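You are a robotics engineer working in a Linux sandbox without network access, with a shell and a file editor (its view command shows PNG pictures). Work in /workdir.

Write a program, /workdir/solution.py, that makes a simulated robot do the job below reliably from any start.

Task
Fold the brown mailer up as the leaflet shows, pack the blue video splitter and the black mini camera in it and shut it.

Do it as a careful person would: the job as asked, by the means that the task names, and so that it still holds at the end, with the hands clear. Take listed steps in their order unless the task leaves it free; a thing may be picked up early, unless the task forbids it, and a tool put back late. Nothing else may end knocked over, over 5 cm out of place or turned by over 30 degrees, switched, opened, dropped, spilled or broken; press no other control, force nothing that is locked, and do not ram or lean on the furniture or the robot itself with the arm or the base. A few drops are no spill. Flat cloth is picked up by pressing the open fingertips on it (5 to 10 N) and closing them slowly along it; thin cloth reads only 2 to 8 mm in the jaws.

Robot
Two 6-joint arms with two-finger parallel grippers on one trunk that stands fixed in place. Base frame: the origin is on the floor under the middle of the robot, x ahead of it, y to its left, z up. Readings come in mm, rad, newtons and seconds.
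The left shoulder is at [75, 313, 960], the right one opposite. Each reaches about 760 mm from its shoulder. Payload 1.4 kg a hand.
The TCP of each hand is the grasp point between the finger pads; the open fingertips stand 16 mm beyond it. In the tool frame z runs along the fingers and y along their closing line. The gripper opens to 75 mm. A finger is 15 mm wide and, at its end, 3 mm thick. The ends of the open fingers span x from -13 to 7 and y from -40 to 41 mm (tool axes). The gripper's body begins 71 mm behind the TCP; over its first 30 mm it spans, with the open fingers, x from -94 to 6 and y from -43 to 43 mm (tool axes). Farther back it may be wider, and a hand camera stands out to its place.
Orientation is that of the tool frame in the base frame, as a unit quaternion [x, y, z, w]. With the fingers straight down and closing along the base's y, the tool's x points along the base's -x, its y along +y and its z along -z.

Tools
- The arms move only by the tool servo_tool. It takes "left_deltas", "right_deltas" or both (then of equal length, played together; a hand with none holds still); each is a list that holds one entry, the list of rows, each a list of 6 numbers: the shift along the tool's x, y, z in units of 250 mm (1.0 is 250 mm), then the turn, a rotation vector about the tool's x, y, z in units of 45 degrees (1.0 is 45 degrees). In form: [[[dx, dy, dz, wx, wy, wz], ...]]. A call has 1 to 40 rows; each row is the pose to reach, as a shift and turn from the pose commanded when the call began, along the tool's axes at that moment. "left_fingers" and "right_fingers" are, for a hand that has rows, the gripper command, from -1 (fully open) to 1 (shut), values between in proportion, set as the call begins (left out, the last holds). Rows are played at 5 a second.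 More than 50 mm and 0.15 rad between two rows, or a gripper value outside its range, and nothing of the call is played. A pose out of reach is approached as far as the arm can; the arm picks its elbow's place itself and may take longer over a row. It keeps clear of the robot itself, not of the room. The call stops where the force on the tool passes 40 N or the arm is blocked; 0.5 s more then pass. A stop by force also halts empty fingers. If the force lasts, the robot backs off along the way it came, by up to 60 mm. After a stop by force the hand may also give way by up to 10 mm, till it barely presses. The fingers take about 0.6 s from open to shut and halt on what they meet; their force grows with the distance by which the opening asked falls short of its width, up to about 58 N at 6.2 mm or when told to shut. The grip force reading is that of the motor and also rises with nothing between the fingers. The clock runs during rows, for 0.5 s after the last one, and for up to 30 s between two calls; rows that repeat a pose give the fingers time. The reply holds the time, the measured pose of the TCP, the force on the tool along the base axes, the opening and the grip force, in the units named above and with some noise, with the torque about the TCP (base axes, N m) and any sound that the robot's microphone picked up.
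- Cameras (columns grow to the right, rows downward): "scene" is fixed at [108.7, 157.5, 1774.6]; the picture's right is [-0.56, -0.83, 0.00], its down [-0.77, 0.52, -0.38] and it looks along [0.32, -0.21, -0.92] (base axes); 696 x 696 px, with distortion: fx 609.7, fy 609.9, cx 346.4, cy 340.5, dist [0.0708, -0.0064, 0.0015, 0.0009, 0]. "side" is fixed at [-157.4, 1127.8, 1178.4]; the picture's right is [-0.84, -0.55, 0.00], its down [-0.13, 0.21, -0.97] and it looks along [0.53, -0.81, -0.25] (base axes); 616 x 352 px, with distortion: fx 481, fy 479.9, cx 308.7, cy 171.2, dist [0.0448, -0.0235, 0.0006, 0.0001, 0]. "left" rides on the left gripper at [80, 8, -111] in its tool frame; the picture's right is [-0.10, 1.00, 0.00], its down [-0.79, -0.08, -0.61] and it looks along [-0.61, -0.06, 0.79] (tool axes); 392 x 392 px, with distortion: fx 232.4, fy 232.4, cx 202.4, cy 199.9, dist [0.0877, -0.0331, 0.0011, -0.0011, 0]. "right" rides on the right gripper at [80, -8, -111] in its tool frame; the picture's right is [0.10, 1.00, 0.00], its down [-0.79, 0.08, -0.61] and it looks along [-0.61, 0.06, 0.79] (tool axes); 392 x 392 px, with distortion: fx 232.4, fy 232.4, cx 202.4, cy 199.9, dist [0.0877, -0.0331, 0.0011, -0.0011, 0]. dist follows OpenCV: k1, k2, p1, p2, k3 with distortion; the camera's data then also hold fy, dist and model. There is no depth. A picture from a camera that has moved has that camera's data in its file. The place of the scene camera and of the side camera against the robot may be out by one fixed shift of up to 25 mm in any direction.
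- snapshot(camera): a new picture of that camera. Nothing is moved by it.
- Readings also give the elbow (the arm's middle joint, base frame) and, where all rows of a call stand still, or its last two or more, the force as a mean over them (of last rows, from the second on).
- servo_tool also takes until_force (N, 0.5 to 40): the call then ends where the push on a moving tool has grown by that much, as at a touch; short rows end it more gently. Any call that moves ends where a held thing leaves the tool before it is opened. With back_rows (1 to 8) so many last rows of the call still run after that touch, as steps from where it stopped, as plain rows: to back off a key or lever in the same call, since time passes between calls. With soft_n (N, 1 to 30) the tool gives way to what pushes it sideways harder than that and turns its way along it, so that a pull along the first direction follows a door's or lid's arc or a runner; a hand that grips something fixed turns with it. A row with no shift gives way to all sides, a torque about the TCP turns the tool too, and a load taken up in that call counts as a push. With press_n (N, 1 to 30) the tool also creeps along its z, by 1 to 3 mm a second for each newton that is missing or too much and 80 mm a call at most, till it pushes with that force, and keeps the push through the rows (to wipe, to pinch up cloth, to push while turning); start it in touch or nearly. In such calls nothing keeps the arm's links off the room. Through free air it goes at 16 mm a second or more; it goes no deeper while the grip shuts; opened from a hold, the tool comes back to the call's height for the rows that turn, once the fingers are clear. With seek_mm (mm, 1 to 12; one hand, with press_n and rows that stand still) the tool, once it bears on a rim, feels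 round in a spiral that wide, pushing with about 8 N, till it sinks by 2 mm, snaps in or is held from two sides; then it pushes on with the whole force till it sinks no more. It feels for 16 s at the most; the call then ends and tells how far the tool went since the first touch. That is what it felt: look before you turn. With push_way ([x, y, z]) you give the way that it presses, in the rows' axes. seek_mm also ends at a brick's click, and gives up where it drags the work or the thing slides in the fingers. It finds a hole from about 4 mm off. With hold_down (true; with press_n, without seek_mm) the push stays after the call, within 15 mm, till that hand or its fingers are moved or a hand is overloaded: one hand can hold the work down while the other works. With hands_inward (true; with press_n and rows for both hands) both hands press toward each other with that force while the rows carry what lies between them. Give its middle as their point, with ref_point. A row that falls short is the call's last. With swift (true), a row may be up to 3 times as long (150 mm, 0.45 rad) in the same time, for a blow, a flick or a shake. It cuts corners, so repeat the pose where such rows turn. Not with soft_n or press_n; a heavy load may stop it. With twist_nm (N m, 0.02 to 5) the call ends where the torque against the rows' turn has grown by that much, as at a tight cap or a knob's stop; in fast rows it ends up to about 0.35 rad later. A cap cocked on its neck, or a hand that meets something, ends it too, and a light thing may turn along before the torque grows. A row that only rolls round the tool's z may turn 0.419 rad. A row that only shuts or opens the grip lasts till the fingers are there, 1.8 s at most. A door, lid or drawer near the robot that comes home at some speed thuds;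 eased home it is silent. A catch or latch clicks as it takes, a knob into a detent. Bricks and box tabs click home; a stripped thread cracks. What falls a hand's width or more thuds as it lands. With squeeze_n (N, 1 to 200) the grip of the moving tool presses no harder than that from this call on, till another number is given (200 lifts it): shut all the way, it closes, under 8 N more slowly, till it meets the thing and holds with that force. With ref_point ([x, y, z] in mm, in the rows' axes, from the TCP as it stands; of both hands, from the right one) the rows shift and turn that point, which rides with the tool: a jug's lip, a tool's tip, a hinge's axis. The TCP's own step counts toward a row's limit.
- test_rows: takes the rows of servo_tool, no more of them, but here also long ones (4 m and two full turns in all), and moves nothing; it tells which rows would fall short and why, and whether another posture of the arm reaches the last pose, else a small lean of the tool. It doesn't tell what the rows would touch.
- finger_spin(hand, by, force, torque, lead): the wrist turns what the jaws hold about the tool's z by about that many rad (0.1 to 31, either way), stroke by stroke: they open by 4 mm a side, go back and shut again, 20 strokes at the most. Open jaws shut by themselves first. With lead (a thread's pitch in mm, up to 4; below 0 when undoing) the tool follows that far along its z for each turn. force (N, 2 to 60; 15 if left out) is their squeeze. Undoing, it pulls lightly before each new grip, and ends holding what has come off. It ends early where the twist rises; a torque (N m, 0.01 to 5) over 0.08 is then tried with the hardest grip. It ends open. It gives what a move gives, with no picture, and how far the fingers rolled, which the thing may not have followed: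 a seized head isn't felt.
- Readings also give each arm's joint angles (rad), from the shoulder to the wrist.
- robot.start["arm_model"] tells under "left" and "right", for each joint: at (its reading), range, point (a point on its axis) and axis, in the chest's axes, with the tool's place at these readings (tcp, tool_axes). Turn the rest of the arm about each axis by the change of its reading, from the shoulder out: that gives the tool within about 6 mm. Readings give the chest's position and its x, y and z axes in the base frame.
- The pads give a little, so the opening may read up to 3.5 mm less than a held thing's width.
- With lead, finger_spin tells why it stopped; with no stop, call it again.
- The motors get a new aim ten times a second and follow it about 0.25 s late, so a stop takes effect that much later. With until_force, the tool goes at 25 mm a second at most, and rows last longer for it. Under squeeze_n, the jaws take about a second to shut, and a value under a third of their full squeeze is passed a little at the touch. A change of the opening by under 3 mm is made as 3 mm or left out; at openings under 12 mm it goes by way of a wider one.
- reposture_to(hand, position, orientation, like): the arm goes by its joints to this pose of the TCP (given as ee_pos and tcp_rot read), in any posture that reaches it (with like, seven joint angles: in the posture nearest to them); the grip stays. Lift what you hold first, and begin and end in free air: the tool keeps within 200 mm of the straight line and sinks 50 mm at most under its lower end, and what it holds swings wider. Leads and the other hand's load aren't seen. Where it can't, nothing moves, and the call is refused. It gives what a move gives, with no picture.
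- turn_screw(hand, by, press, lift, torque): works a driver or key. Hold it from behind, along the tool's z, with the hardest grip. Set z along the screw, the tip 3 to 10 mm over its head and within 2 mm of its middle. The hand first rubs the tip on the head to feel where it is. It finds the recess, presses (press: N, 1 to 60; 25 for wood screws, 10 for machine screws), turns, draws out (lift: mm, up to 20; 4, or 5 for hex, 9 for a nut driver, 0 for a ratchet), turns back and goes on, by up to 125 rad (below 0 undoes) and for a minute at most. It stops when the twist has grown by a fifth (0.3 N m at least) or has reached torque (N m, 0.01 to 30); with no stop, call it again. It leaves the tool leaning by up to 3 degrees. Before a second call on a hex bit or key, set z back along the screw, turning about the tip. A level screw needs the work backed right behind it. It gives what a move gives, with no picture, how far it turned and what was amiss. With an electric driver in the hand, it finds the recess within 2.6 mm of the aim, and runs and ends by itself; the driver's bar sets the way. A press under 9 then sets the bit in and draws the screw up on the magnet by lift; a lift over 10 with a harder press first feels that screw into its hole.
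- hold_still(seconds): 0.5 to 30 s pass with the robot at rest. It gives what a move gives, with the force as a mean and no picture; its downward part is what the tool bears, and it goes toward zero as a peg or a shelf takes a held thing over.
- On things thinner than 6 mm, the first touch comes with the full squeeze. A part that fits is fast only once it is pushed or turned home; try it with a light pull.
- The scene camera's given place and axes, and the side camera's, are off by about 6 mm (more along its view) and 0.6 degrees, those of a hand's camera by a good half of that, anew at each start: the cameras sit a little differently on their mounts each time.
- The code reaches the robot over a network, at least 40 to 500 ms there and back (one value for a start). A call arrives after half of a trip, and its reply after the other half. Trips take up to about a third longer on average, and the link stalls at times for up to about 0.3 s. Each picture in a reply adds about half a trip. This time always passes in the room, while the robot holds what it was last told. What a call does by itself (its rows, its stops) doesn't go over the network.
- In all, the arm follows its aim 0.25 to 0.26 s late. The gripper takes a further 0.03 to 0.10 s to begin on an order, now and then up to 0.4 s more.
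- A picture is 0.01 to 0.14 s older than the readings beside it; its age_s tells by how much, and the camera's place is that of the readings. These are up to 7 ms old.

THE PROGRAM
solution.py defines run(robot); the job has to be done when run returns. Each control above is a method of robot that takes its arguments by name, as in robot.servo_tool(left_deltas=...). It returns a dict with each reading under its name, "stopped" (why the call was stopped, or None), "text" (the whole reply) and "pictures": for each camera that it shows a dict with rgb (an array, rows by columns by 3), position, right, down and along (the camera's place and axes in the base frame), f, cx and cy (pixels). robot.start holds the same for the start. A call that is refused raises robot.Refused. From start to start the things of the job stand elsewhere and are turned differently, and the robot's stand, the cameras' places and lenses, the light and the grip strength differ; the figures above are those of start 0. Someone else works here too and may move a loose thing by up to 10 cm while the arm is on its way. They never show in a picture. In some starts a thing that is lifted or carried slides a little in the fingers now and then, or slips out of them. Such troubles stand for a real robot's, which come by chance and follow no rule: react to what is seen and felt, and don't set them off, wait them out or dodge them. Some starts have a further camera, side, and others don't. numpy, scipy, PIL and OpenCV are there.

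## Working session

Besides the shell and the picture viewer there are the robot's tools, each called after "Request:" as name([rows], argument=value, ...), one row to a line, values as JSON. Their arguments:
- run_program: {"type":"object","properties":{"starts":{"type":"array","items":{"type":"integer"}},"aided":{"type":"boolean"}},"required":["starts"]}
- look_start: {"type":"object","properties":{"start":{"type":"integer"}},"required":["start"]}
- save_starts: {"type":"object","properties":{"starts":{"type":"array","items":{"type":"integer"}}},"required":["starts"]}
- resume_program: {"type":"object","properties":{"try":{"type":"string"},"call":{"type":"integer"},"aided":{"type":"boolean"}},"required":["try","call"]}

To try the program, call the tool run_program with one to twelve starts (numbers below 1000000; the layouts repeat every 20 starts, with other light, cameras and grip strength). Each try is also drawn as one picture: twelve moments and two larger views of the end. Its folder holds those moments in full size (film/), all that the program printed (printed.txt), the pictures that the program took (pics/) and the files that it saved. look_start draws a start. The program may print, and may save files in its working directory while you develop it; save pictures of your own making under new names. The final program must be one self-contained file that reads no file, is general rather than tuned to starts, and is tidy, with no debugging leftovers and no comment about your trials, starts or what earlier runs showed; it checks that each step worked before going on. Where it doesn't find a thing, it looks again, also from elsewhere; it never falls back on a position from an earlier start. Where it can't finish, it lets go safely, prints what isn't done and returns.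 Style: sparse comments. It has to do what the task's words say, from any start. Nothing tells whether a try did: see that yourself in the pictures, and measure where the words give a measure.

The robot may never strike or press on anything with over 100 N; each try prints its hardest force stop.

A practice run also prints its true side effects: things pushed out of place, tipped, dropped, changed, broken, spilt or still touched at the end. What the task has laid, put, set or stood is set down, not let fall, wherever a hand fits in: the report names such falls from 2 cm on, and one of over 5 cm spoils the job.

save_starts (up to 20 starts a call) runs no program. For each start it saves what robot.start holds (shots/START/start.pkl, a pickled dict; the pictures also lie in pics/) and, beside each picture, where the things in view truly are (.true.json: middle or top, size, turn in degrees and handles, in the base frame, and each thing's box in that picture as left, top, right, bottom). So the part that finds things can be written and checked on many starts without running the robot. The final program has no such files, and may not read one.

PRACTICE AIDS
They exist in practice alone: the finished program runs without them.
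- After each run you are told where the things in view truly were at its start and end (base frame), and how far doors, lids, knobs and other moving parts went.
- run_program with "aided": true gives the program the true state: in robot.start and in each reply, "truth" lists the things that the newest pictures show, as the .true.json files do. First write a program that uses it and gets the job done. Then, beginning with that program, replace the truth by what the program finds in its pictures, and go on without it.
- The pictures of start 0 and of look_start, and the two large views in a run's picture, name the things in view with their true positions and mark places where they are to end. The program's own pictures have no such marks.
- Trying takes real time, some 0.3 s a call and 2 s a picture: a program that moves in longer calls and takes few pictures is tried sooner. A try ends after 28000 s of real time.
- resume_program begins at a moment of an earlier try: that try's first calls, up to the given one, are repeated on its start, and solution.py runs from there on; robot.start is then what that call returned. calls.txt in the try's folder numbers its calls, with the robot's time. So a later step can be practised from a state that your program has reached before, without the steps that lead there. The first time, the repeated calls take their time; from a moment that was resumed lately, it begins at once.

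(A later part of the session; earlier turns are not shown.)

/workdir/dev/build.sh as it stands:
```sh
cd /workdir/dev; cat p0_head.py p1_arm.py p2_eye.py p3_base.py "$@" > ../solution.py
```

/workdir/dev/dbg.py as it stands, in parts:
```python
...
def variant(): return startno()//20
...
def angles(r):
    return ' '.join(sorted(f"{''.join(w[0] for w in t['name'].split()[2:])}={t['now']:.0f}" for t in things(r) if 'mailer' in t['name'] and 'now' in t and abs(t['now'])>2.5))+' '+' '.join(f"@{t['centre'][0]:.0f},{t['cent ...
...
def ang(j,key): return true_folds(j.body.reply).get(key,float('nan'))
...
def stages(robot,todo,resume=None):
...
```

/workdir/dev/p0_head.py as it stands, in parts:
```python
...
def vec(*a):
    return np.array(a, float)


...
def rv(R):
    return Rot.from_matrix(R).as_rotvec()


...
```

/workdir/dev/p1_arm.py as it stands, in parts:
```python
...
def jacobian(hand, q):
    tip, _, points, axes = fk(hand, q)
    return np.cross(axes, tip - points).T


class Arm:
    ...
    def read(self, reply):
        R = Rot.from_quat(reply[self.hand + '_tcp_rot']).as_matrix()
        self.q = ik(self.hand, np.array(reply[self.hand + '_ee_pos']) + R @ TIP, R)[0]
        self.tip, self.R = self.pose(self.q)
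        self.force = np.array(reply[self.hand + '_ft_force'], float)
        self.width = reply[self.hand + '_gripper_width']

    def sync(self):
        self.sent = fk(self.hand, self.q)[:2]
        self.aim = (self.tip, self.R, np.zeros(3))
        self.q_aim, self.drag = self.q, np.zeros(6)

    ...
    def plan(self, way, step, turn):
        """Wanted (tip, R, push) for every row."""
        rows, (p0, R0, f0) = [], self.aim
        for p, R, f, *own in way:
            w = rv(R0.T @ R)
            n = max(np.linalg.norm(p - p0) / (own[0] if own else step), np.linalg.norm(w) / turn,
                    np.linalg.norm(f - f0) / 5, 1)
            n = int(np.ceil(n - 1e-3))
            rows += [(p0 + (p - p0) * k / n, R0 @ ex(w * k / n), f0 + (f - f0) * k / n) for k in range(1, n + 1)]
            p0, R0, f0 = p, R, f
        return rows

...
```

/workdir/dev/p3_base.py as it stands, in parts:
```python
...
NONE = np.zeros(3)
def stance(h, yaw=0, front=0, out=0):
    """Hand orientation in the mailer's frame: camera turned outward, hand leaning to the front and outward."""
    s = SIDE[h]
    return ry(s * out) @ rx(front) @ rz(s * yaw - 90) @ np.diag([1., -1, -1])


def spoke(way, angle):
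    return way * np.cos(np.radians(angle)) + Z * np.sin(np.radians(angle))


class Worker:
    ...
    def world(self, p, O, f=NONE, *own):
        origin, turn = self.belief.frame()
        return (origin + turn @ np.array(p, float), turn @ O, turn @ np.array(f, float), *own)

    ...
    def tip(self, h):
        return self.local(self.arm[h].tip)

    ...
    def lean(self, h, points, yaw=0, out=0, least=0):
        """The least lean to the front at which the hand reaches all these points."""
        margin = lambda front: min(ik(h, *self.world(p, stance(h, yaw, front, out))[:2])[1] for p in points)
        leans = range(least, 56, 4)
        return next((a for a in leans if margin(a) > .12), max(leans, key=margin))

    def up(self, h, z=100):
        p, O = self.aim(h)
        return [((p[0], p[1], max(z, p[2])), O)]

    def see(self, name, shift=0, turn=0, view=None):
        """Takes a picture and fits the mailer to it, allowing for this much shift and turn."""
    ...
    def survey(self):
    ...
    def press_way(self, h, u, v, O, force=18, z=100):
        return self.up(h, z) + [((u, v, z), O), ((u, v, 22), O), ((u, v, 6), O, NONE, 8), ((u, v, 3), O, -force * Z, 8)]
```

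```bash
cd /workdir; cut -c1-190 runs/013_start0/log.txt | grep -v "  see" | head -130
```

```text
== survey call 0 wall 0
survey:2 #1 2s L 234,287,260 e-1,-3,-0 F2,1,2 w75 | R 233,-288,261 e-2,2,1 F2,-1,1 w75  @388,78,-107
survey:9 #3 6s L -61,-164,258 e4,-1,-2 F-1,-2,-3 w75  @388,78,-107
survey:11 #4 8s L -83,13,149 e2,-2,-1 F-0,-7,-0 w75  @388,78,-107
survey:16 #6 10s L -151,28,149 e-1,-2,-1 F0,1,-1 w75  @388,78,-107
survey:9 #7 12s R 307,-55,260 e-4,-3,0 F3,-1,-1 w75  @388,78,-107
survey:11 #8 14s R 85,12,150 e-0,-3,0 F4,-3,-1 w75  @388,78,-107
== earR call 9 wall 19
back_ear:6 #10 19s L -63,37,-1 e-1,-3,-4 F0,2,18 w0 | R 170,83,90 e-0,1,0 F-2,2,-0 w0  @388,78,-107
pry:4 #11 21s R 168,81,10 e1,-1,0 F-0,-0,1 w0  @388,78,-107
pry:6 #13 24s R 167,83,0 e-0,1,0 F1,-2,5 w0  @388,78,-107
pry:9 #14 25s R 159,82,1 e-0,-0,0 F6,-2,3 w0  @388,78,-107
pry:14 #15 27s R 156,82,16 e3,-0,-2 F9,-2,-1 w0 rbe=15 @388,78,-107
pry:16 #16 29s R 141,82,41 e11,-0,-3 F10,-3,4 w0 rbe=47 @388,78,-107
pry:18 #17 31s R 177,81,42 e1,-1,-2 F-3,3,-1 w0 rbe=20 @388,78,-107
  MEASURE right right back ear 18 true 20 lead 6.2
back_ear:11 #19 36s R 64,83,10 e-1,1,3 F2,-1,6 w0 rbe=172 @388,78,-106
back_ear:12 #20 38s R 129,84,84 e1,2,-1 F0,1,-0 w0 rbe=94 @388,78,-106
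  MEASURE right right back ear 96 true 94 lead 5.1
== earL call 21 wall 60
back_ear:6 #22 44s L -172,81,90 e-2,-1,-0 F1,-5,0 w0 | R 64,40,2 e2,0,-1 F2,-1,20 w0 rbe=94 @388,78,-106
pry:4 #23 46s L -168,82,10 e-1,-0,0 F0,1,1 w0 rbe=94 @388,78,-106
pry:6 #25 48s L -168,81,1 e-0,-1,1 F-1,2,6 w0 rbe=94 @388,78,-106
pry:9 #26 49s L -159,82,1 e1,-0,0 F-3,-2,3 w0 rbe=94 @388,78,-106
pry:14 #27 51s L -155,82,16 e-3,-0,-2 F-9,5,-1 w0 lbe=14 rbe=94 @388,78,-106
pry:16 #28 53s L -140,83,42 e-11,1,-2 F-6,6,3 w0 lbe=47 rbe=94 @388,78,-107
pry:18 #29 55s L -176,81,44 e-1,-1,1 F1,-6,-0 w0 lbe=19 rbe=94 @388,78,-107
  MEASURE left left back ear 17 true 19 lead 14.3
back_ear:11 #31 61s L -66,80,8 e-1,-2,1 F-1,-0,7 w0 lbe=172 rbe=94 @388,78,-106
back_ear:12 #32 63s L -129,81,82 e-1,-1,-3 F-0,-3,-2 w0 lbe=95 rbe=94 @388,78,-106
  MEASURE left left back ear 97 true 95 lead 6.9
== square call 33 wall 104
raise_back:6 #34 67s L -103,91,67 e2,-2,-1 F-1,4,1 w45 | R 105,98,73 e0,0,4 F4,-5,-1 w45 lbe=95 rbe=87 @384,72,-106
raise_back:10 #37 70s L -104,95,28 e1,-1,-0 F-0,1,1 w45 | R 107,94,27 e2,-0,-1 F3,-4,-0 w45 lbe=95 rbe=87 @384,72,-106
raise_back:11 #38 72s L -104,95,27 e1,-1,-2 F-1,-3,2 w2 | R 106,95,28 e1,0,-1 F-3,2,2 w2 lbe=90 rbe=89 @384,70,-106
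raise_back:20 #39 76s L -101,62,46 e4,-3,-1 F2,1,1 w2 | R 110,63,46 e5,-1,-0 F3,-2,4 w2 bw=45 lbe=87 rbe=92 @377,122,-89
raise_back:26 #40 77s L -106,63,48 e-1,-2,1 F1,2,-2 w24 bw=45 lbe=87 rbe=92 @377,122,-89
raise_back:28 #41 80s L -105,55,45 e-0,-2,1 F-1,-6,1 w24 bw=45 l=-3 lbe=87 rbe=92 @377,122,-89
raise_back:29 #42 82s L -102,55,45 e3,-2,1 F-1,-3,1 w2 bw=45 l=-3 lbe=89 rbe=92 @377,125,-89
raise_back:26 #43 83s R 103,67,48 e-2,2,2 F3,0,1 w24 bw=45 lbe=89 rbe=92 @377,125,-89
raise_back:28 #44 85s R 105,59,46 e0,0,2 F-1,2,1 w24 bw=45 lbe=89 rbe=92 @377,125,-89
raise_back:29 #45 87s R 108,59,46 e3,-0,2 F1,-1,2 w2 bw=45 lbe=89 rbe=91 @376,126,-89
raise_back:20 #46 90s L -103,28,38 e2,-2,5 F0,-2,8 w2 | R 106,32,37 e1,-1,3 F1,1,3 w2 bw=84 lbe=87 rbe=92 @378,126,-88
square_up:2 #47 92s L -105,50,45 e0,1,2 F-1,-3,1 w2 | R 107,53,45 e2,1,2 F3,-4,1 w2 bw=55 lbe=89 rbe=91 @379,128,-89
leave_ears:1 #48 93s L -105,49,42 e0,-0,-0 F-0,-3,0 w35 | R 106,54,44 e1,1,1 F2,-2,0 w35 bw=34 lbe=89 rbe=91 @387,128,-89 tilt 29
leave_ears:2 #49 95s L -106,44,136 e-1,-3,-2 F-1,-0,-2 w35 | R 105,34,136 e-0,-1,1 F-0,-0,-1 w35 bw=34 lbe=89 rbe=91 @387,128,-89 tilt 29
  MEASURE right back 5 true 34 lead 38.9
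== front call 51 wall 178
front_wall:3 #52 104s L -30,-137,78 e-0,-1,-2 F0,0,1 w0 | R 53,7,2 e3,-5,-1 F-0,3,25 w60 bw=33 lbe=89 rbe=91 @379,127,-89
pry:4 #53 106s L -30,-139,8 e-0,-3,-2 F-0,-0,1 w0 bw=33 lbe=89 rbe=91 @379,127,-89
pry:6 #55 108s L -32,-139,1 e-2,-3,1 F2,1,8 w0 bw=33 lbe=89 rbe=91 @379,127,-89
pry:9 #56 110s L -32,-127,1 e-2,1,1 F-1,-3,2 w0 bw=33 lbe=89 rbe=91 @379,127,-89
pry:14 #57 112s L -5,-62,43 e25,58,20 F1,1,-2 w0 bw=33 lbe=89 rbe=91 @381,127,-90
   TEXT ['left hand out of reach, approached as far as the arm can: row 3 (row 3: the arm would meet the other arm; short by 2.0 mm and 0.105 rad)']
pry:18 #58 113s L -8,-60,42 e0,0,0 F-1,-3,0 w0 bw=33 lbe=89 rbe=91 @381,127,-90
  MEASURE left front -0 true 0 lead 8.2
front_wall:12 #60 119s L -65,-5,54 e-0,26,5 F0,-3,1 w0 bw=33 lbe=89 rbe=91 @381,127,-90
front_wall:13 #61 122s L -71,-11,4 e-6,-6,-3 F-2,-1,10 w0 | R 131,10,130 e1,-0,-0 F-3,4,0 w60 bw=33 lbe=89 rbe=91 @381,127,-90
wait #62 125s  bw=33 lbe=89 rbe=91 @381,127,-90
front_wall:16 #63 127s L -73,-81,106 e2,4,1 F2,-2,-2 w0 lbe=89 rbe=91 @381,127,-90
  MEASURE left front -0 true 0 lead 7.8
== fearL call 64 wall 230
front_ear:5 #65 132s L -144,-100,109 e-1,1,-1 F0,-1,-1 w0 | R 66,-102,63 e1,-1,-4 F0,0,2 w50 bw=33 lbe=89 rbe=91 @381,127,-90
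front_ear:7 #67 134s R 66,-100,7 e1,1,6 F2,1,9 w50 bw=32 lbe=89 rbe=91 @381,127,-90
front_ear:8 #68 136s R 62,-101,8 e-3,0,6 F1,0,5 w0 bw=31 lbe=89 rbe=91 @384,128,-90
front_ear:9 #69 137s R 63,-102,7 e-2,-1,5 F-0,1,14 w0 bw=31 lbe=89 rbe=91 @384,128,-90
front_ear:12 #71 143s L -68,-75,40 e-2,-24,-4 F1,2,-1 w0 bw=31 lbe=89 rbe=91 @384,128,-90
front_ear:13 #72 145s L -124,-29,109 e1,2,-1 F0,1,-2 w0 | R 65,-103,6 e-0,-2,5 F5,-2,14 w0 bw=31 lbe=89 rbe=91 @384,128,-90
front_ear:14 #73 147s R 62,-94,9 e-3,7,7 F3,-0,2 w45 bw=31 lbe=89 rbe=91 @382,128,-90
front_ear:15 #74 148s R 66,-99,69 e1,2,1 F0,0,-2 w46 bw=31 lbe=89 rbe=91 @382,128,-90
  MEASURE left left front ear 2 true 0 lead 5.1
== fearR call 75 wall 262
front_ear:5 #76 153s L -63,-99,69 e2,2,1 F-0,1,0 w50 | R 144,-102,110 e1,-1,0 F-3,2,-1 w0 bw=31 lbe=89 rbe=91 @382,128,-90
front_ear:7 #78 155s L -67,-103,6 e-2,-2,3 F-1,-1,10 w50 bw=31 lbe=89 rbe=91 @382,128,-90
front_ear:8 #79 157s L -65,-98,5 e-0,3,3 F-2,-0,7 w0 bw=31 lbe=89 rbe=91 @381,127,-90
front_ear:9 #80 158s L -66,-99,4 e-1,2,2 F-0,-3,18 w0 bw=31 lbe=89 rbe=91 @381,127,-90
front_ear:12 #82 164s R 69,-70,42 e3,-19,-2 F-1,1,0 w0 bw=31 lbe=89 rbe=91 @381,127,-90
front_ear:13 #83 166s L -67,-99,5 e-2,2,2 F-2,-2,16 w0 | R 125,-30,112 e0,1,2 F-1,1,-1 w0 bw=31 lbe=89 rbe=91 @381,127,-90
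   TEXT ['stopped in row 2 (left hand): the force on the tool passed its limit at 40 N (the readings are from after the stop); the commanded pose is now the mea']
front_ear:14 #84 168s L -65,-103,6 e0,0,0 F-0,2,-0 w27 bw=31 lbe=89 rbe=91 @382,127,-90
front_ear:15 #85 169s L -64,-96,68 e1,5,-0 F-0,2,-2 w12 bw=31 lbe=89 rbe=91 @382,127,-90
  MEASURE right right front ear 2 true 0 lead 5.1
== hold call 86 wall 296
raise_back:6 #87 174s L -104,80,86 e1,4,5 F1,3,0 w45 | R 107,62,73 e2,-4,-8 F1,-2,0 w45 bw=31 lbe=89 rbe=91 @382,127,-90
raise_back:10 #90 177s L -104,74,43 e1,4,1 F1,2,0 w45 | R 107,70,35 e2,-4,-7 F5,-7,-0 w45 bw=31 lbe=89 rbe=91 @382,127,-90
raise_back:11 #91 179s L -104,73,42 e1,3,0 F0,-0,1 w2 | R 106,72,36 e1,-1,-7 F-1,1,2 w2 bw=30 lbe=90 rbe=90 @382,124,-90
raise_back:20 #92 182s L -103,47,44 e2,4,4 F1,1,4 w2 | R 105,44,37 e-0,-2,-6 F-3,3,0 w2 bw=68 lbe=90 rbe=89 @381,125,-91
raise_back:26 #93 183s L -103,48,44 e2,5,4 F0,1,-1 w24 bw=68 lbe=90 rbe=89 @381,125,-91
raise_back:28 #94 184s L -106,43,40 e-1,2,1 F-1,-3,1 w24 bw=68 lbe=90 rbe=89 @381,125,-91
raise_back:29 #95 186s L -104,42,40 e1,2,1 F0,-3,1 w2 bw=68 lbe=90 rbe=89 @381,126,-91
raise_back:26 #96 188s R 108,41,36 e3,-4,-7 F-1,2,-1 w24 bw=68 lbe=90 rbe=89 @381,126,-91
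raise_back:28 #97 190s R 108,36,34 e3,-4,-5 F-0,-1,-0 w24 bw=68 lbe=89 rbe=89 @381,126,-90
raise_back:29 #98 191s R 106,37,34 e1,-3,-5 F2,-2,0 w2 bw=68 lbe=89 rbe=90 @382,125,-90
raise_back:20 #99 194s L -104,30,31 e1,2,2 F-0,2,1 w2 | R 104,26,24 e-1,-1,-5 F-2,3,2 w2 bw=91 lbe=89 rbe=90 @383,125,-90
hold_back_:2 #100 196s R 105,23,22 e0,-4,-7 F-3,3,13 w2 bw=91 lbe=89 rbe=90 @383,126,-90
leave_ears:1 #101 197s L -105,28,30 e0,1,1 F-0,0,-1 w35 bw=91 lbe=89 rbe=90 @383,125,-90
leave_ears:2 #102 199s L -107,-5,114 e-2,2,2 F-1,1,-3 w35 bw=91 lbe=89 rbe=90 @383,125,-90
== sideL call 102 wall 360
side_wall:4 #103 201s L -256,-7,61 e2,5,1 F2,-3,-0 w0 bw=92 rbe=90 @383,125,-90
pry:4 #104 203s L -257,-9,9 e1,3,-1 F0,0,1 w0 bw=92 rbe=90 @383,125,-90
pry:6 #106 205s L -258,-8,2 e0,4,2 F1,2,5 w0 bw=92 rbe=90 @383,125,-90
pry:9 #107 207s L -247,-7,2 e3,5,0 F-3,0,2 w0 bw=92 rbe=90 @383,125,-90
pry:14 #108 209s L -212,-15,24 e27,-3,2 F-0,2,-3 w0 bw=92 lbe=89 rbe=93 @380,119,-88
pry:18 #109 211s L -268,-8,55 e-2,4,2 F1,0,-0 w0 bw=92 l=-4 rbe=93 @380,119,-88
  MEASURE left left inner 3 true 0 lead 16.7
side_wall:11 #111 216s L -112,-9,110 e6,3,1 F-1,-1,-1 w0 bw=92 l=-4 lbe=89 rbe=93 @380,119,-88
side_wall:13 #112 217s L -129,-9,107 e7,3,-1 F-2,-2,-0 w52 bw=92 lbe=89 rbe=93 @380,119,-88
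side_wall:15 #113 219s L -85,-17,68 e3,-5,-7 F-1,-2,1 w52 bw=92 lbe=89 rbe=93 @380,119,-88
   TEXT ['the left forearm leant on something, up to 5 N']
side_wall:16 #114 221s L -91,-15,30 e-3,-3,-6 F0,-1,1 w52 bw=92 lbe=89 rbe=93 @380,120,-88
side_wall:17 #115 222s L -99,-10,28 e-1,2,-2 F1,1,1 w26 bw=92 lbe=89 rbe=93 @380,120,-88
side_wall:18 #116 224s L -105,-11,24 e0,1,-2 F1,-0,1 w0 bw=92 lbe=89 rbe=93 @380,120,-88
== sideR call 118 wall 430
sideR:1 #119 227s L -114,-40,5 e-9,-28,-21 F1,1,2 w0 bw=92 lbe=89 rbe=93 @380,120,-88
sideR:2 #120 229s R 111,22,15 e7,-8,-14 F-0,-0,-2 w30 bw=43 lbe=89 rbe=93 @380,120,-88
sideR:2 #121 230s R 103,-3,134 e0,-2,-5 F0,-0,1 w30 bw=43 lbe=89 rbe=93 @380,120,-88
side_wall:4 #124 234s R 262,-17,55 e4,-5,-5 F-0,-1,0 w0 bw=43 lbe=89 rbe=93 @380,120,-88
pry:4 #125 236s R 262,-18,5 e4,-6,-5 F0,-0,0 w0 bw=43 lbe=89 rbe=93 @380,120,-88
pry:6 #127 238s R 260,-20,1 e2,-8,1 F0,-4,8 w0 bw=43 lbe=89 rbe=93 @380,120,-88
pry:9 #128 239s R 254,-20,1 e4,-8,1 F3,1,5 w0 bw=43 lbe=89 rbe=93 @380,120,-88
pry:9 #129 240s R 254,-21,1 e3,-9,0 F6,-1,6 w0 bw=43 lbe=89 rbe=93 @380,120,-88
pry:9 #130 242s R 250,-20,1 e-0,-8,0 F7,-4,5 w0 bw=43 lbe=89 rbe=93 @380,120,-88
pry:14 #131 244s R 236,-11,19 e-6,1,-3 F4,-0,-1 w0 bw=42 lbe=89 rbe=93 riw=4 row=3 rwt=4 @382,134,-86
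pry:16 #132 246s R 190,-14,49 e-16,-2,-9 F2,-3,0 w0 bw=42 lbe=89 rbe=93 @381,137,-87
pry:18 #133 248s R 269,-15,49 e3,-3,-5 F-2,4,-1 w0 bw=42 lbe=89 rbe=93 @381,137,-87
  MEASURE right right inner 3 true 0 lead 13.7
side_wall:11 #135 252s R 112,-14,105 e-7,-2,-5 F3,-4,-1 w0 bw=42 lbe=89 rbe=93 @381,137,-87
side_wall:13 #136 254s R 127,-13,104 e-9,-1,-4 F2,-2,-1 w52 bw=42 lbe=89 rbe=93 @381,137,-87
side_wall:15 #137 256s R 86,-18,60 e-2,-6,-15 F5,-4,0 w52 bw=42 lbe=89 rbe=93 @381,137,-87
side_wall:16 #138 258s R 93,-19,23 e5,-7,-13 F-1,1,2 w52 bw=42 lbe=89 rbe=93 @381,137,-87
```

```bash
cd /workdir; for s in 2 4; do echo == $s; cut -c1-170 runs/013_start$s/log.txt | grep -v "  see" | sed -n '/== earR/,/== fearL/p' | grep -vE "pry:4|pry:18|back_ear:1|raise_back:2[689]|front_wall:1" | head -48; done
```

```text
== 2
== earR call 9 wall 19
back_ear:6 #10 19s L -63,39,3 e-1,-1,-0 F1,0,23 w0 | R 171,84,90 e1,2,-0 F-2,2,-1 w0  @278,110,-84
pry:6 #13 23s R 167,80,1 e-0,-2,1 F1,-1,6 w0  @278,110,-84
pry:9 #14 24s R 160,81,1 e0,-1,1 F6,-3,3 w0  @278,110,-84
pry:14 #15 26s R 157,82,16 e4,0,-2 F5,4,-2 w0 rbe=14 @278,111,-84
pry:16 #16 28s R 143,82,40 e13,-0,-5 F6,1,4 w0 rbe=44 @278,111,-84
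  MEASURE right right back ear 17 true 18 lead 6.5
  MEASURE right right back ear 97 true 94 lead 2.6
== earL call 21 wall 56
back_ear:6 #22 42s L -172,80,89 e-2,-2,-1 F-0,-2,0 w0 | R 64,35,-1 e2,-5,-4 F-2,-0,18 w0 rbe=94 @278,111,-84
pry:6 #25 46s L -168,80,1 e-0,-2,1 F-0,-1,5 w0 rbe=94 @278,111,-84
pry:9 #26 47s L -160,81,1 e-0,-1,0 F-4,-3,2 w0 rbe=94 @278,111,-84
pry:14 #27 49s L -130,82,21 e23,0,3 F-1,-1,-2 w0 rbe=94 @278,110,-84
  MEASURE left left back ear -1 true 0 lead 17.4
  MEASURE left left back ear -0 true 0 lead 16.6
== square call 32 wall 92
raise_back:6 #33 63s L -105,101,68 e0,-2,1 F-1,-1,1 w45 | R 106,99,73 e1,1,5 F-1,2,-0 w45 rbe=88 @279,101,-83
raise_back:10 #36 65s L -105,92,30 e-0,-1,0 F-0,1,2 w45 | R 109,93,26 e4,-1,-3 F-2,5,-1 w45 rbe=88 @279,101,-83
raise_back:11 #37 67s L -105,91,28 e0,-2,-1 F-1,-1,1 w0 | R 109,94,27 e4,-1,-2 F-0,1,0 w2 rbe=91 @279,97,-83
raise_back:20 #38 72s L -107,42,33 e-2,-14,-12 F1,-3,3 w0 | R 108,50,48 e3,-7,1 F2,-4,8 w2 bw=32 rbe=95 @348,125,-83
raise_back:20 #45 84s L -106,20,25 e-1,-11,-8 F-0,2,-3 w0 | R 103,26,52 e-2,-5,19 F0,-3,11 w2 bw=35 rbe=93 @350,135,-86
square_up:2 #46 86s L -106,48,42 e-1,-2,-0 F0,-2,0 w0 | R 105,50,44 e-0,-0,1 F3,-3,0 w2 bw=14 rbe=91 @353,136,-88 tilt 8
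leave_ears:1 #47 88s L -106,48,42 e-1,-2,-0 F-0,-2,0 w35 | R 104,51,43 e-1,0,0 F-2,0,0 w35 bw=14 rbe=91 @353,136,-88 tilt 7
leave_ears:2 #48 89s L -105,46,138 e-0,-1,1 F0,1,-1 w35 | R 104,39,138 e-1,-2,1 F0,0,-1 w35 bw=14 rbe=91 @353,136,-88 tilt 7
  MEASURE right back 9 true 14 lead 30.8
== front call 50 wall 157
front_wall:3 #51 98s L -30,-140,77 e-0,-4,-3 F-0,0,2 w0 | R 55,3,-1 e5,-9,-4 F0,-4,24 w60 bw=13 rbe=91 @352,136,-88
pry:6 #54 101s L -32,-139,0 e-2,-3,0 F-1,-2,10 w0 bw=13 rbe=91 @352,136,-88
pry:9 #55 103s L -30,-127,1 e0,0,0 F-1,-4,3 w0 bw=13 rbe=91 @353,136,-88
   TEXT ['left hand out of reach, approached as far as the arm can: row 2 (row 2: the arm would meet the other arm; short by 6.0 mm and 0.017 rad)']
pry:14 #56 104s L -31,-123,1 e0,0,0 F2,-7,1 w0 bw=13 rbe=91 @355,136,-89
   TEXT ['left hand out of reach, approached as far as the arm can: row 1 (row 1: the arm would meet the other arm; short by 31.0 mm and 0.087 rad)']
pry:16 #57 105s L -31,-123,1 e0,0,0 F1,-8,2 w0 bw=13 rbe=91 @355,136,-89
  MEASURE left front 15 true -0 lead 1.9
wait #62 118s  bw=13 rbe=91 @355,136,-89 tilt 5
  MEASURE left front 19 true 0 lead 5.8
== fearL call 64 wall 204
== 4
== earR call 9 wall 17
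back_ear:6 #10 17s L -65,37,1 e-3,-3,-2 F-1,-0,20 w0 | R 174,85,90 e4,3,-0 F-0,-1,1 w0  @441,12,-61
pry:6 #13 20s R 168,81,2 e0,-1,2 F0,-0,4 w0  @441,12,-61
pry:9 #14 21s R 159,81,3 e-1,-1,1 F4,-1,2 w0  @441,12,-61
pry:14 #15 23s R 155,82,17 e3,-0,-3 F7,6,-1 w0 rbe=13 @441,12,-61
pry:16 #16 24s R 144,81,39 e14,-1,-7 F6,3,2 w0 rbe=40 @441,12,-61
  MEASURE right right back ear 15 true 15 lead 8.9
  MEASURE right right back ear 96 true 94 lead 9.2
== earL call 21 wall 53
back_ear:6 #22 37s L -174,81,93 e-4,-1,3 F2,3,0 w0 | R 60,38,0 e-2,-2,-3 F-0,-4,20 w0 rbe=94 @439,13,-61
pry:6 #25 41s L -167,81,1 e0,-1,1 F-0,2,7 w0 rbe=94 @439,13,-61
pry:9 #26 42s L -160,82,1 e-0,-0,1 F-6,-2,3 w0 rbe=94 @439,13,-61
pry:14 #27 44s L -156,82,16 e-4,0,-2 F-10,-2,-1 w0 lbe=14 rbe=94 @439,13,-61
pry:16 #28 46s L -143,82,41 e-13,-0,-4 F-9,-2,5 w0 lbe=45 rbe=94 @439,13,-61
  MEASURE left left back ear 17 true 18 lead 4.9
  MEASURE left left back ear 96 true 93 lead 2.7
== square call 33 wall 87
raise_back:6 #34 57s L -104,100,75 e1,0,7 F-0,1,0 w45 | R 105,81,65 e0,-1,0 F-0,0,1 w45 lbe=93 rbe=94 @439,11,-61
raise_back:10 #37 59s L -107,94,28 e-2,-0,-1 F2,4,-0 w45 | R 105,97,30 e0,-3,-0 F-2,-5,1 w45 lbe=93 rbe=94 @439,11,-61
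raise_back:11 #38 61s L -106,92,26 e-1,-1,-2 F-1,0,2 w2 | R 105,98,30 e-0,-2,0 F-2,-5,1 w2 lbe=90 rbe=90 @439,11,-61
raise_back:20 #39 64s L -102,84,37 e3,3,-3 F1,3,-1 w2 | R 109,88,43 e4,1,-0 F1,1,2 w2 bw=22 lbe=88 rbe=92 @380,77,-88
raise_back:20 #46 75s L -103,46,41 e2,-1,-2 F0,3,-0 w2 | R 105,48,42 e0,-1,-2 F-2,4,2 w2 bw=63 lbe=88 rbe=92 @376,82,-88
raise_back:20 #53 86s L -104,29,32 e1,-2,-0 F1,1,3 w2 | R 105,30,31 e-0,-1,-1 F-2,2,2 w2 bw=84 lbe=88 rbe=92 @376,83,-88
square_up:2 #54 88s L -104,49,44 e1,-1,1 F-1,-2,1 w2 | R 108,48,42 e3,-2,-1 F3,-5,0 w2 bw=55 lbe=89 rbe=91 @376,82,-88
leave_ears:1 #55 90s L -105,48,44 e0,-1,1 F-0,-3,1 w35 | R 108,50,42 e3,0,-1 F1,-4,-1 w35 bw=35 lbe=89 rbe=91 @381,83,-88 tilt 21
leave_ears:2 #56 91s L -106,45,138 e-1,-2,0 F-1,-2,-2 w35 | R 106,47,134 e1,-0,-4 F5,-8,-2 w35 bw=35 lbe=89 rbe=91 @387,83,-88 tilt 35
  MEASURE right back -0 true 35 lead 14.5
== front call 58 wall 176
front_wall:3 #59 99s L -28,-137,80 e2,-1,0 F-2,-0,-1 w0 | R 52,5,2 e2,-7,-1 F1,-2,24 w60 bw=33 lbe=89 rbe=91 @376,81,-87
pry:6 #62 102s L -30,-135,-2 e-0,1,-2 F-1,-2,0 w0 bw=33 lbe=89 rbe=91 @376,81,-87
pry:9 #63 103s L -29,-126,-3 e1,1,-2 F-2,-7,3 w0 bw=33 lbe=89 rbe=91 @376,81,-87
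   TEXT ['left hand out of reach, approached as far as the arm can: row 2 (row 2: the arm would meet the other arm; short by 6.0 mm and 0.017 rad)']
pry:14 #64 104s L -29,-125,-3 e0,0,0 F-0,-8,3 w0 bw=33 lbe=89 rbe=91 @376,81,-88
   TEXT ['left hand out of reach, approached as far as the arm can: row 1 (row 1: the arm would meet the other arm; short by 33.0 mm and 0.087 rad)']
pry:16 #65 105s L -29,-125,-3 e0,0,0 F-1,-9,0 w0 bw=33 lbe=89 rbe=91 @376,81,-88
   TEXT ['left hand out of reach, approached as far as the arm can: row 1 (row 1: the arm would meet the other arm; short by 8.0 mm and 0.017 rad)']
  MEASURE left front 11 true 0 lead 4.7
wait #70 116s  bw=33 lbe=89 rbe=91 @377,81,-88
  MEASURE left front 2 true 0 lead 8.0
== fearL call 72 wall 220
```

View /workdir/runs/013_start2/film.png

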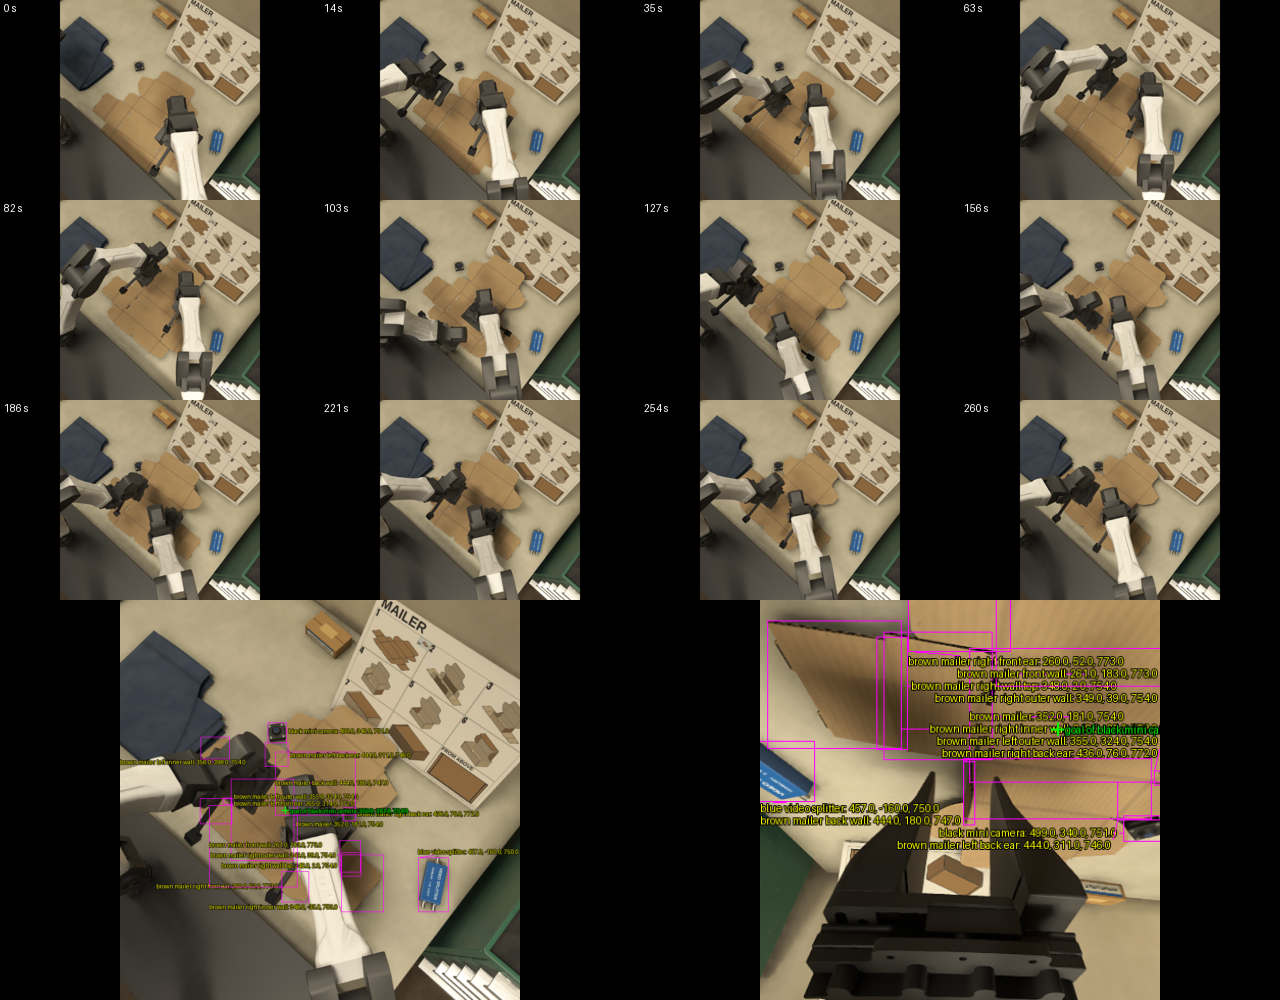

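```bash
cd /workdir/dev; python3 - <<'E'
s=open('p1_arm.py').read()
s=s.replace("    return np.cross(axes, tip - points).T\n","    return np.c_[np.cross(axes, tip - points), axes].T\n")
s=s.replace("self.aim = (self.tip, self.R, np.zeros(3))","self.aim = (self.tip, self.R, np.zeros(6))")
s=s.replace("            w = rv(R0.T @ R)\n","            w, f = rv(R0.T @ R), np.r_[f, 0, 0, 0][:6]\n")
s=s.replace("np.linalg.norm(f - f0) / 5, 1)","np.linalg.norm((f - f0)[:3]) / 5, 1)")
open('p1_arm.py','w').write(s)
s=open('p3_base.py').read()
s=s.replace("turn @ O, turn @ np.array(f, float), *own)","turn @ O, (np.reshape(f, (-1, 3)) @ turn.T).ravel(), *own)")
open('p3_base.py','w').write(s)
E
cat > m6.py <<'E'
class Job(Folder): pass
def note(*a):
    with open('trials.txt','a') as f: print(*a,file=f)
def span(j,h,key,hinge,way,length,O,squeeze,press,lift,upto=9):
    hinge=vec(*hinge); out=[]
    e=lambda t:spoke(way,-t)
    A=lambda p,t,f=NONE,*own:(p-37.5*e(t),O(t),np.r_[f,np.cross(37.5*e(t),f)],*own)
    edge=hinge+way*length
    j.go({h:j.up(h,40)+[A(edge+6*way+40*Z,6),A(edge+6*way+10*Z,6,NONE,15)]},{h:75},rest=1,squeeze_n=200)
    j.see(h,6,2)
    j.go({h:[A(edge+6*way+2*Z,6,NONE,5),A(edge+5*way,6,-1.5*Z,5),A(edge-2*way,6,-1.5*Z-1.5*way,3)]},rest=1)
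    pa=j.tip(h)+37.5*e(6); out.append('pad %.1f/%.1f'%((pa-edge)@way,pa[2]))
    B=pa-75*e(2.3); 
    def row(t,k=1):
        fb,fa=-press*Z*k,(lift*spoke(way,90-t) if t<0 else -2*Z)
        return (B+37.5*e(t),O(t),np.r_[fb+fa,np.cross(37.5*e(t),fa-fb)],6)
    j.go({h:[row(2.3)]})
    j.go({}, {h:0}, squeeze_n=squeeze, rest=5); out.append('w %.1f'%j.arm[h].width)
    j.go({h:[row(t) for t in np.linspace(-1,2.3-upto,max(3,int(upto/4)))]},rest=1); out.append('w %.1f ang %.1f'%(j.arm[h].width,ang(j,key))+' '+angles(j.body.reply))
    note('span',h[0],key,'sq',squeeze,'press',press,'upto',upto,'|',*out)
    if upto<15: j.go({h:[row(2.3)]})
    t=2.3 if upto<15 else 2.3-upto
    j.go({h:[row(t)]},{h:75},squeeze_n=200); j.go({h:[(row(t)[0],O(t)),(row(t)[0]+3*way+30*Z,O(t))]})
def pad(j,h,key,hinge,way,length,O,force,lift,w=40,t=8):
    hinge=vec(*hinge); out=[]; e=spoke(way,-t); O=O(t)
    A=lambda p,f=NONE,*own:(p-w/2*e,O,np.r_[f,np.cross(w/2*e,f)],*own)
    T=lambda:j.tip(h)+w/2*e
    gp=lambda:'%.1f/%.1f'%((T()-hinge)@way-length,T()[2])
    spot=hinge+way*(length+6)
    j.go({h:j.up(h,40)+[A(spot+40*Z),A(spot+10*Z,NONE,15)]},{h:w},rest=1,squeeze_n=200)
    j.see(h,3,1)
    j.go({h:[A(spot+2*Z,NONE,5),A(spot,-2*Z,5)]}); out.append('land '+gp()); hinge[2]=T()[2]
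    j.go({h:[A(hinge+way*(length-2),-3*way-2*Z,3)]}); out.append('s'+gp())
    reach=(T()-hinge)@way
    j.go({h:[A(hinge+way*(reach-2),-force*way-2*Z,3)]}); out.append('load '+gp())
    reach=(T()-hinge)@way
    j.go({h:[A(hinge+way*reach+z*Z,-force*way+Z*lift*z/12,5) for z in(3,7,11)]}); out.append('up '+gp()+' ang %.1f'%ang(j,key)+' '+angles(j.body.reply))
    note('pad',h[0],key,'N',force,'t',t,'|',*out)
    j.go({h:[A(T()+8*way),A(spot+25*Z)]})
def go(j):
    j.survey(); Vn=variant()%2; h,o='left','right'
    F=lambda t:stance(h,90,t,5); S=lambda t:stance(h,0,6,t)
    fe=j.lean(h,[(-130,82,60)],least=4); E=lambda t:stance(h,0,fe,t)
    if Vn==0:
        j.go({o:[((200,-20,150),stance(o,0,10,10))],h:[((-60,-90,90),F(6))]})
        for sq,pr in((8,20),(12,25),(6,14)): span(j,h,'front',(-30,-59,0),-V,68,F,sq,pr,3.7)
        span(j,h,'front',(-30,-59,0),-V,68,F,10,22,3.7,40)
        j.go({h:j.up(h,90)+[((-210,0,90),S(6))]})
        span(j,h,'left inner',(-183,0,0),-U,66.5,S,6,15,2)
        span(j,h,'left inner',(-183,0,0),-U,66.5,S,6,15,2,38)
        j.go({h:j.up(h,90)+[((-125,82,90),E(6))]})
        span(j,h,'left back ear',(-105,82,0),-U,54,E,5,12,1.4,7)
        span(j,h,'left back ear',(-105,82,0),-U,54,E,5,12,1.4,32)
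    else:
        hold=stance(o,90,0,25)
        j.go({h:[((-120,-50,110),stance(h,60,6,15)),((-65,-115,80),F(8))],o:[((130,10,115),hold),((75,12,100),hold)]+j.press_way(o,75,12,hold,25)[2:]},{h:40,o:75})
        for N,t in((7,8),(5,8),(9,8),(7,14)): pad(j,h,'front',(-60,-59,0),-V,68,F,N,3.7,t=t)
        j.go({h:j.up(h,90)+[((-230,0,90),S(6))]})
        for N,t in((5,8),(3.5,8),(7,8)): pad(j,h,'left inner',(-183,0,0),-U,66.5,S,N,2,t=t)
        j.go({h:j.up(h,90)+[((-145,82,90),E(6))]})
        for N,t in((5,8),(3,8),(7,8)): pad(j,h,'left back ear',(-105,82,0),-U,54,E,N,1.4,t=t)
def run(robot): stages(robot,[('all',go)])
E
sh build.sh p4_fold.py dbg.py m6.py; python3 dry.py 0 20 1 21 | awk '!s[$0]++' | head -30
```

```text
   span:19 left margin 0.02 row 4 [0.58, 0.96, 1.28, 1.52, 1.33, -1.4] [328.0, 128.0, 810.0]
   stages:6 left margin 0.02 row 1 [0.53, 0.88, 1.26, 1.52, 1.32, -1.32] [346.0, 134.0, 837.0]
start 0 time 128 calls 70
start 20 time 107 calls 69
   span:19 left margin 0.02 row 2 [0.66, 1.21, 0.98, 1.52, 1.4, -1.53] [359.0, 86.0, 752.0]
   stages:6 left margin 0.02 row 3 [0.54, 1.02, 0.96, 1.52, 1.38, -1.29] [406.0, 105.0, 829.0]
start 1 time 128 calls 70
   stages:6 left margin 0.00 row 4 [0.34, 1.32, 0.25, 1.46, 1.45, -0.17] [531.0, 120.0, 841.0]
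   pad:6 left margin 0.00 row 0 [0.34, 1.32, 0.25, 1.46, 1.45, -0.17] [531.0, 120.0, 841.0]
start 21 time 107 calls 69
```

```bash
cd /workdir/dev; sed -i 's/F,10,22,3.7,40)/F,10,22,3.7,30)/; s/fe=j.lean(h,\[(-130,82,60)\],least=4)/fe=j.lean(h,[(-150,82,90)],least=4)/' m6.py; sh build.sh p4_fold.py dbg.py m6.py; python3 dry.py 0 20 19 39 | awk '!s[$0]++' | head -30
```

```text
start 0 time 127 calls 70
start 20 time 107 calls 69
start 19 time 127 calls 70
start 39 time 107 calls 69
```

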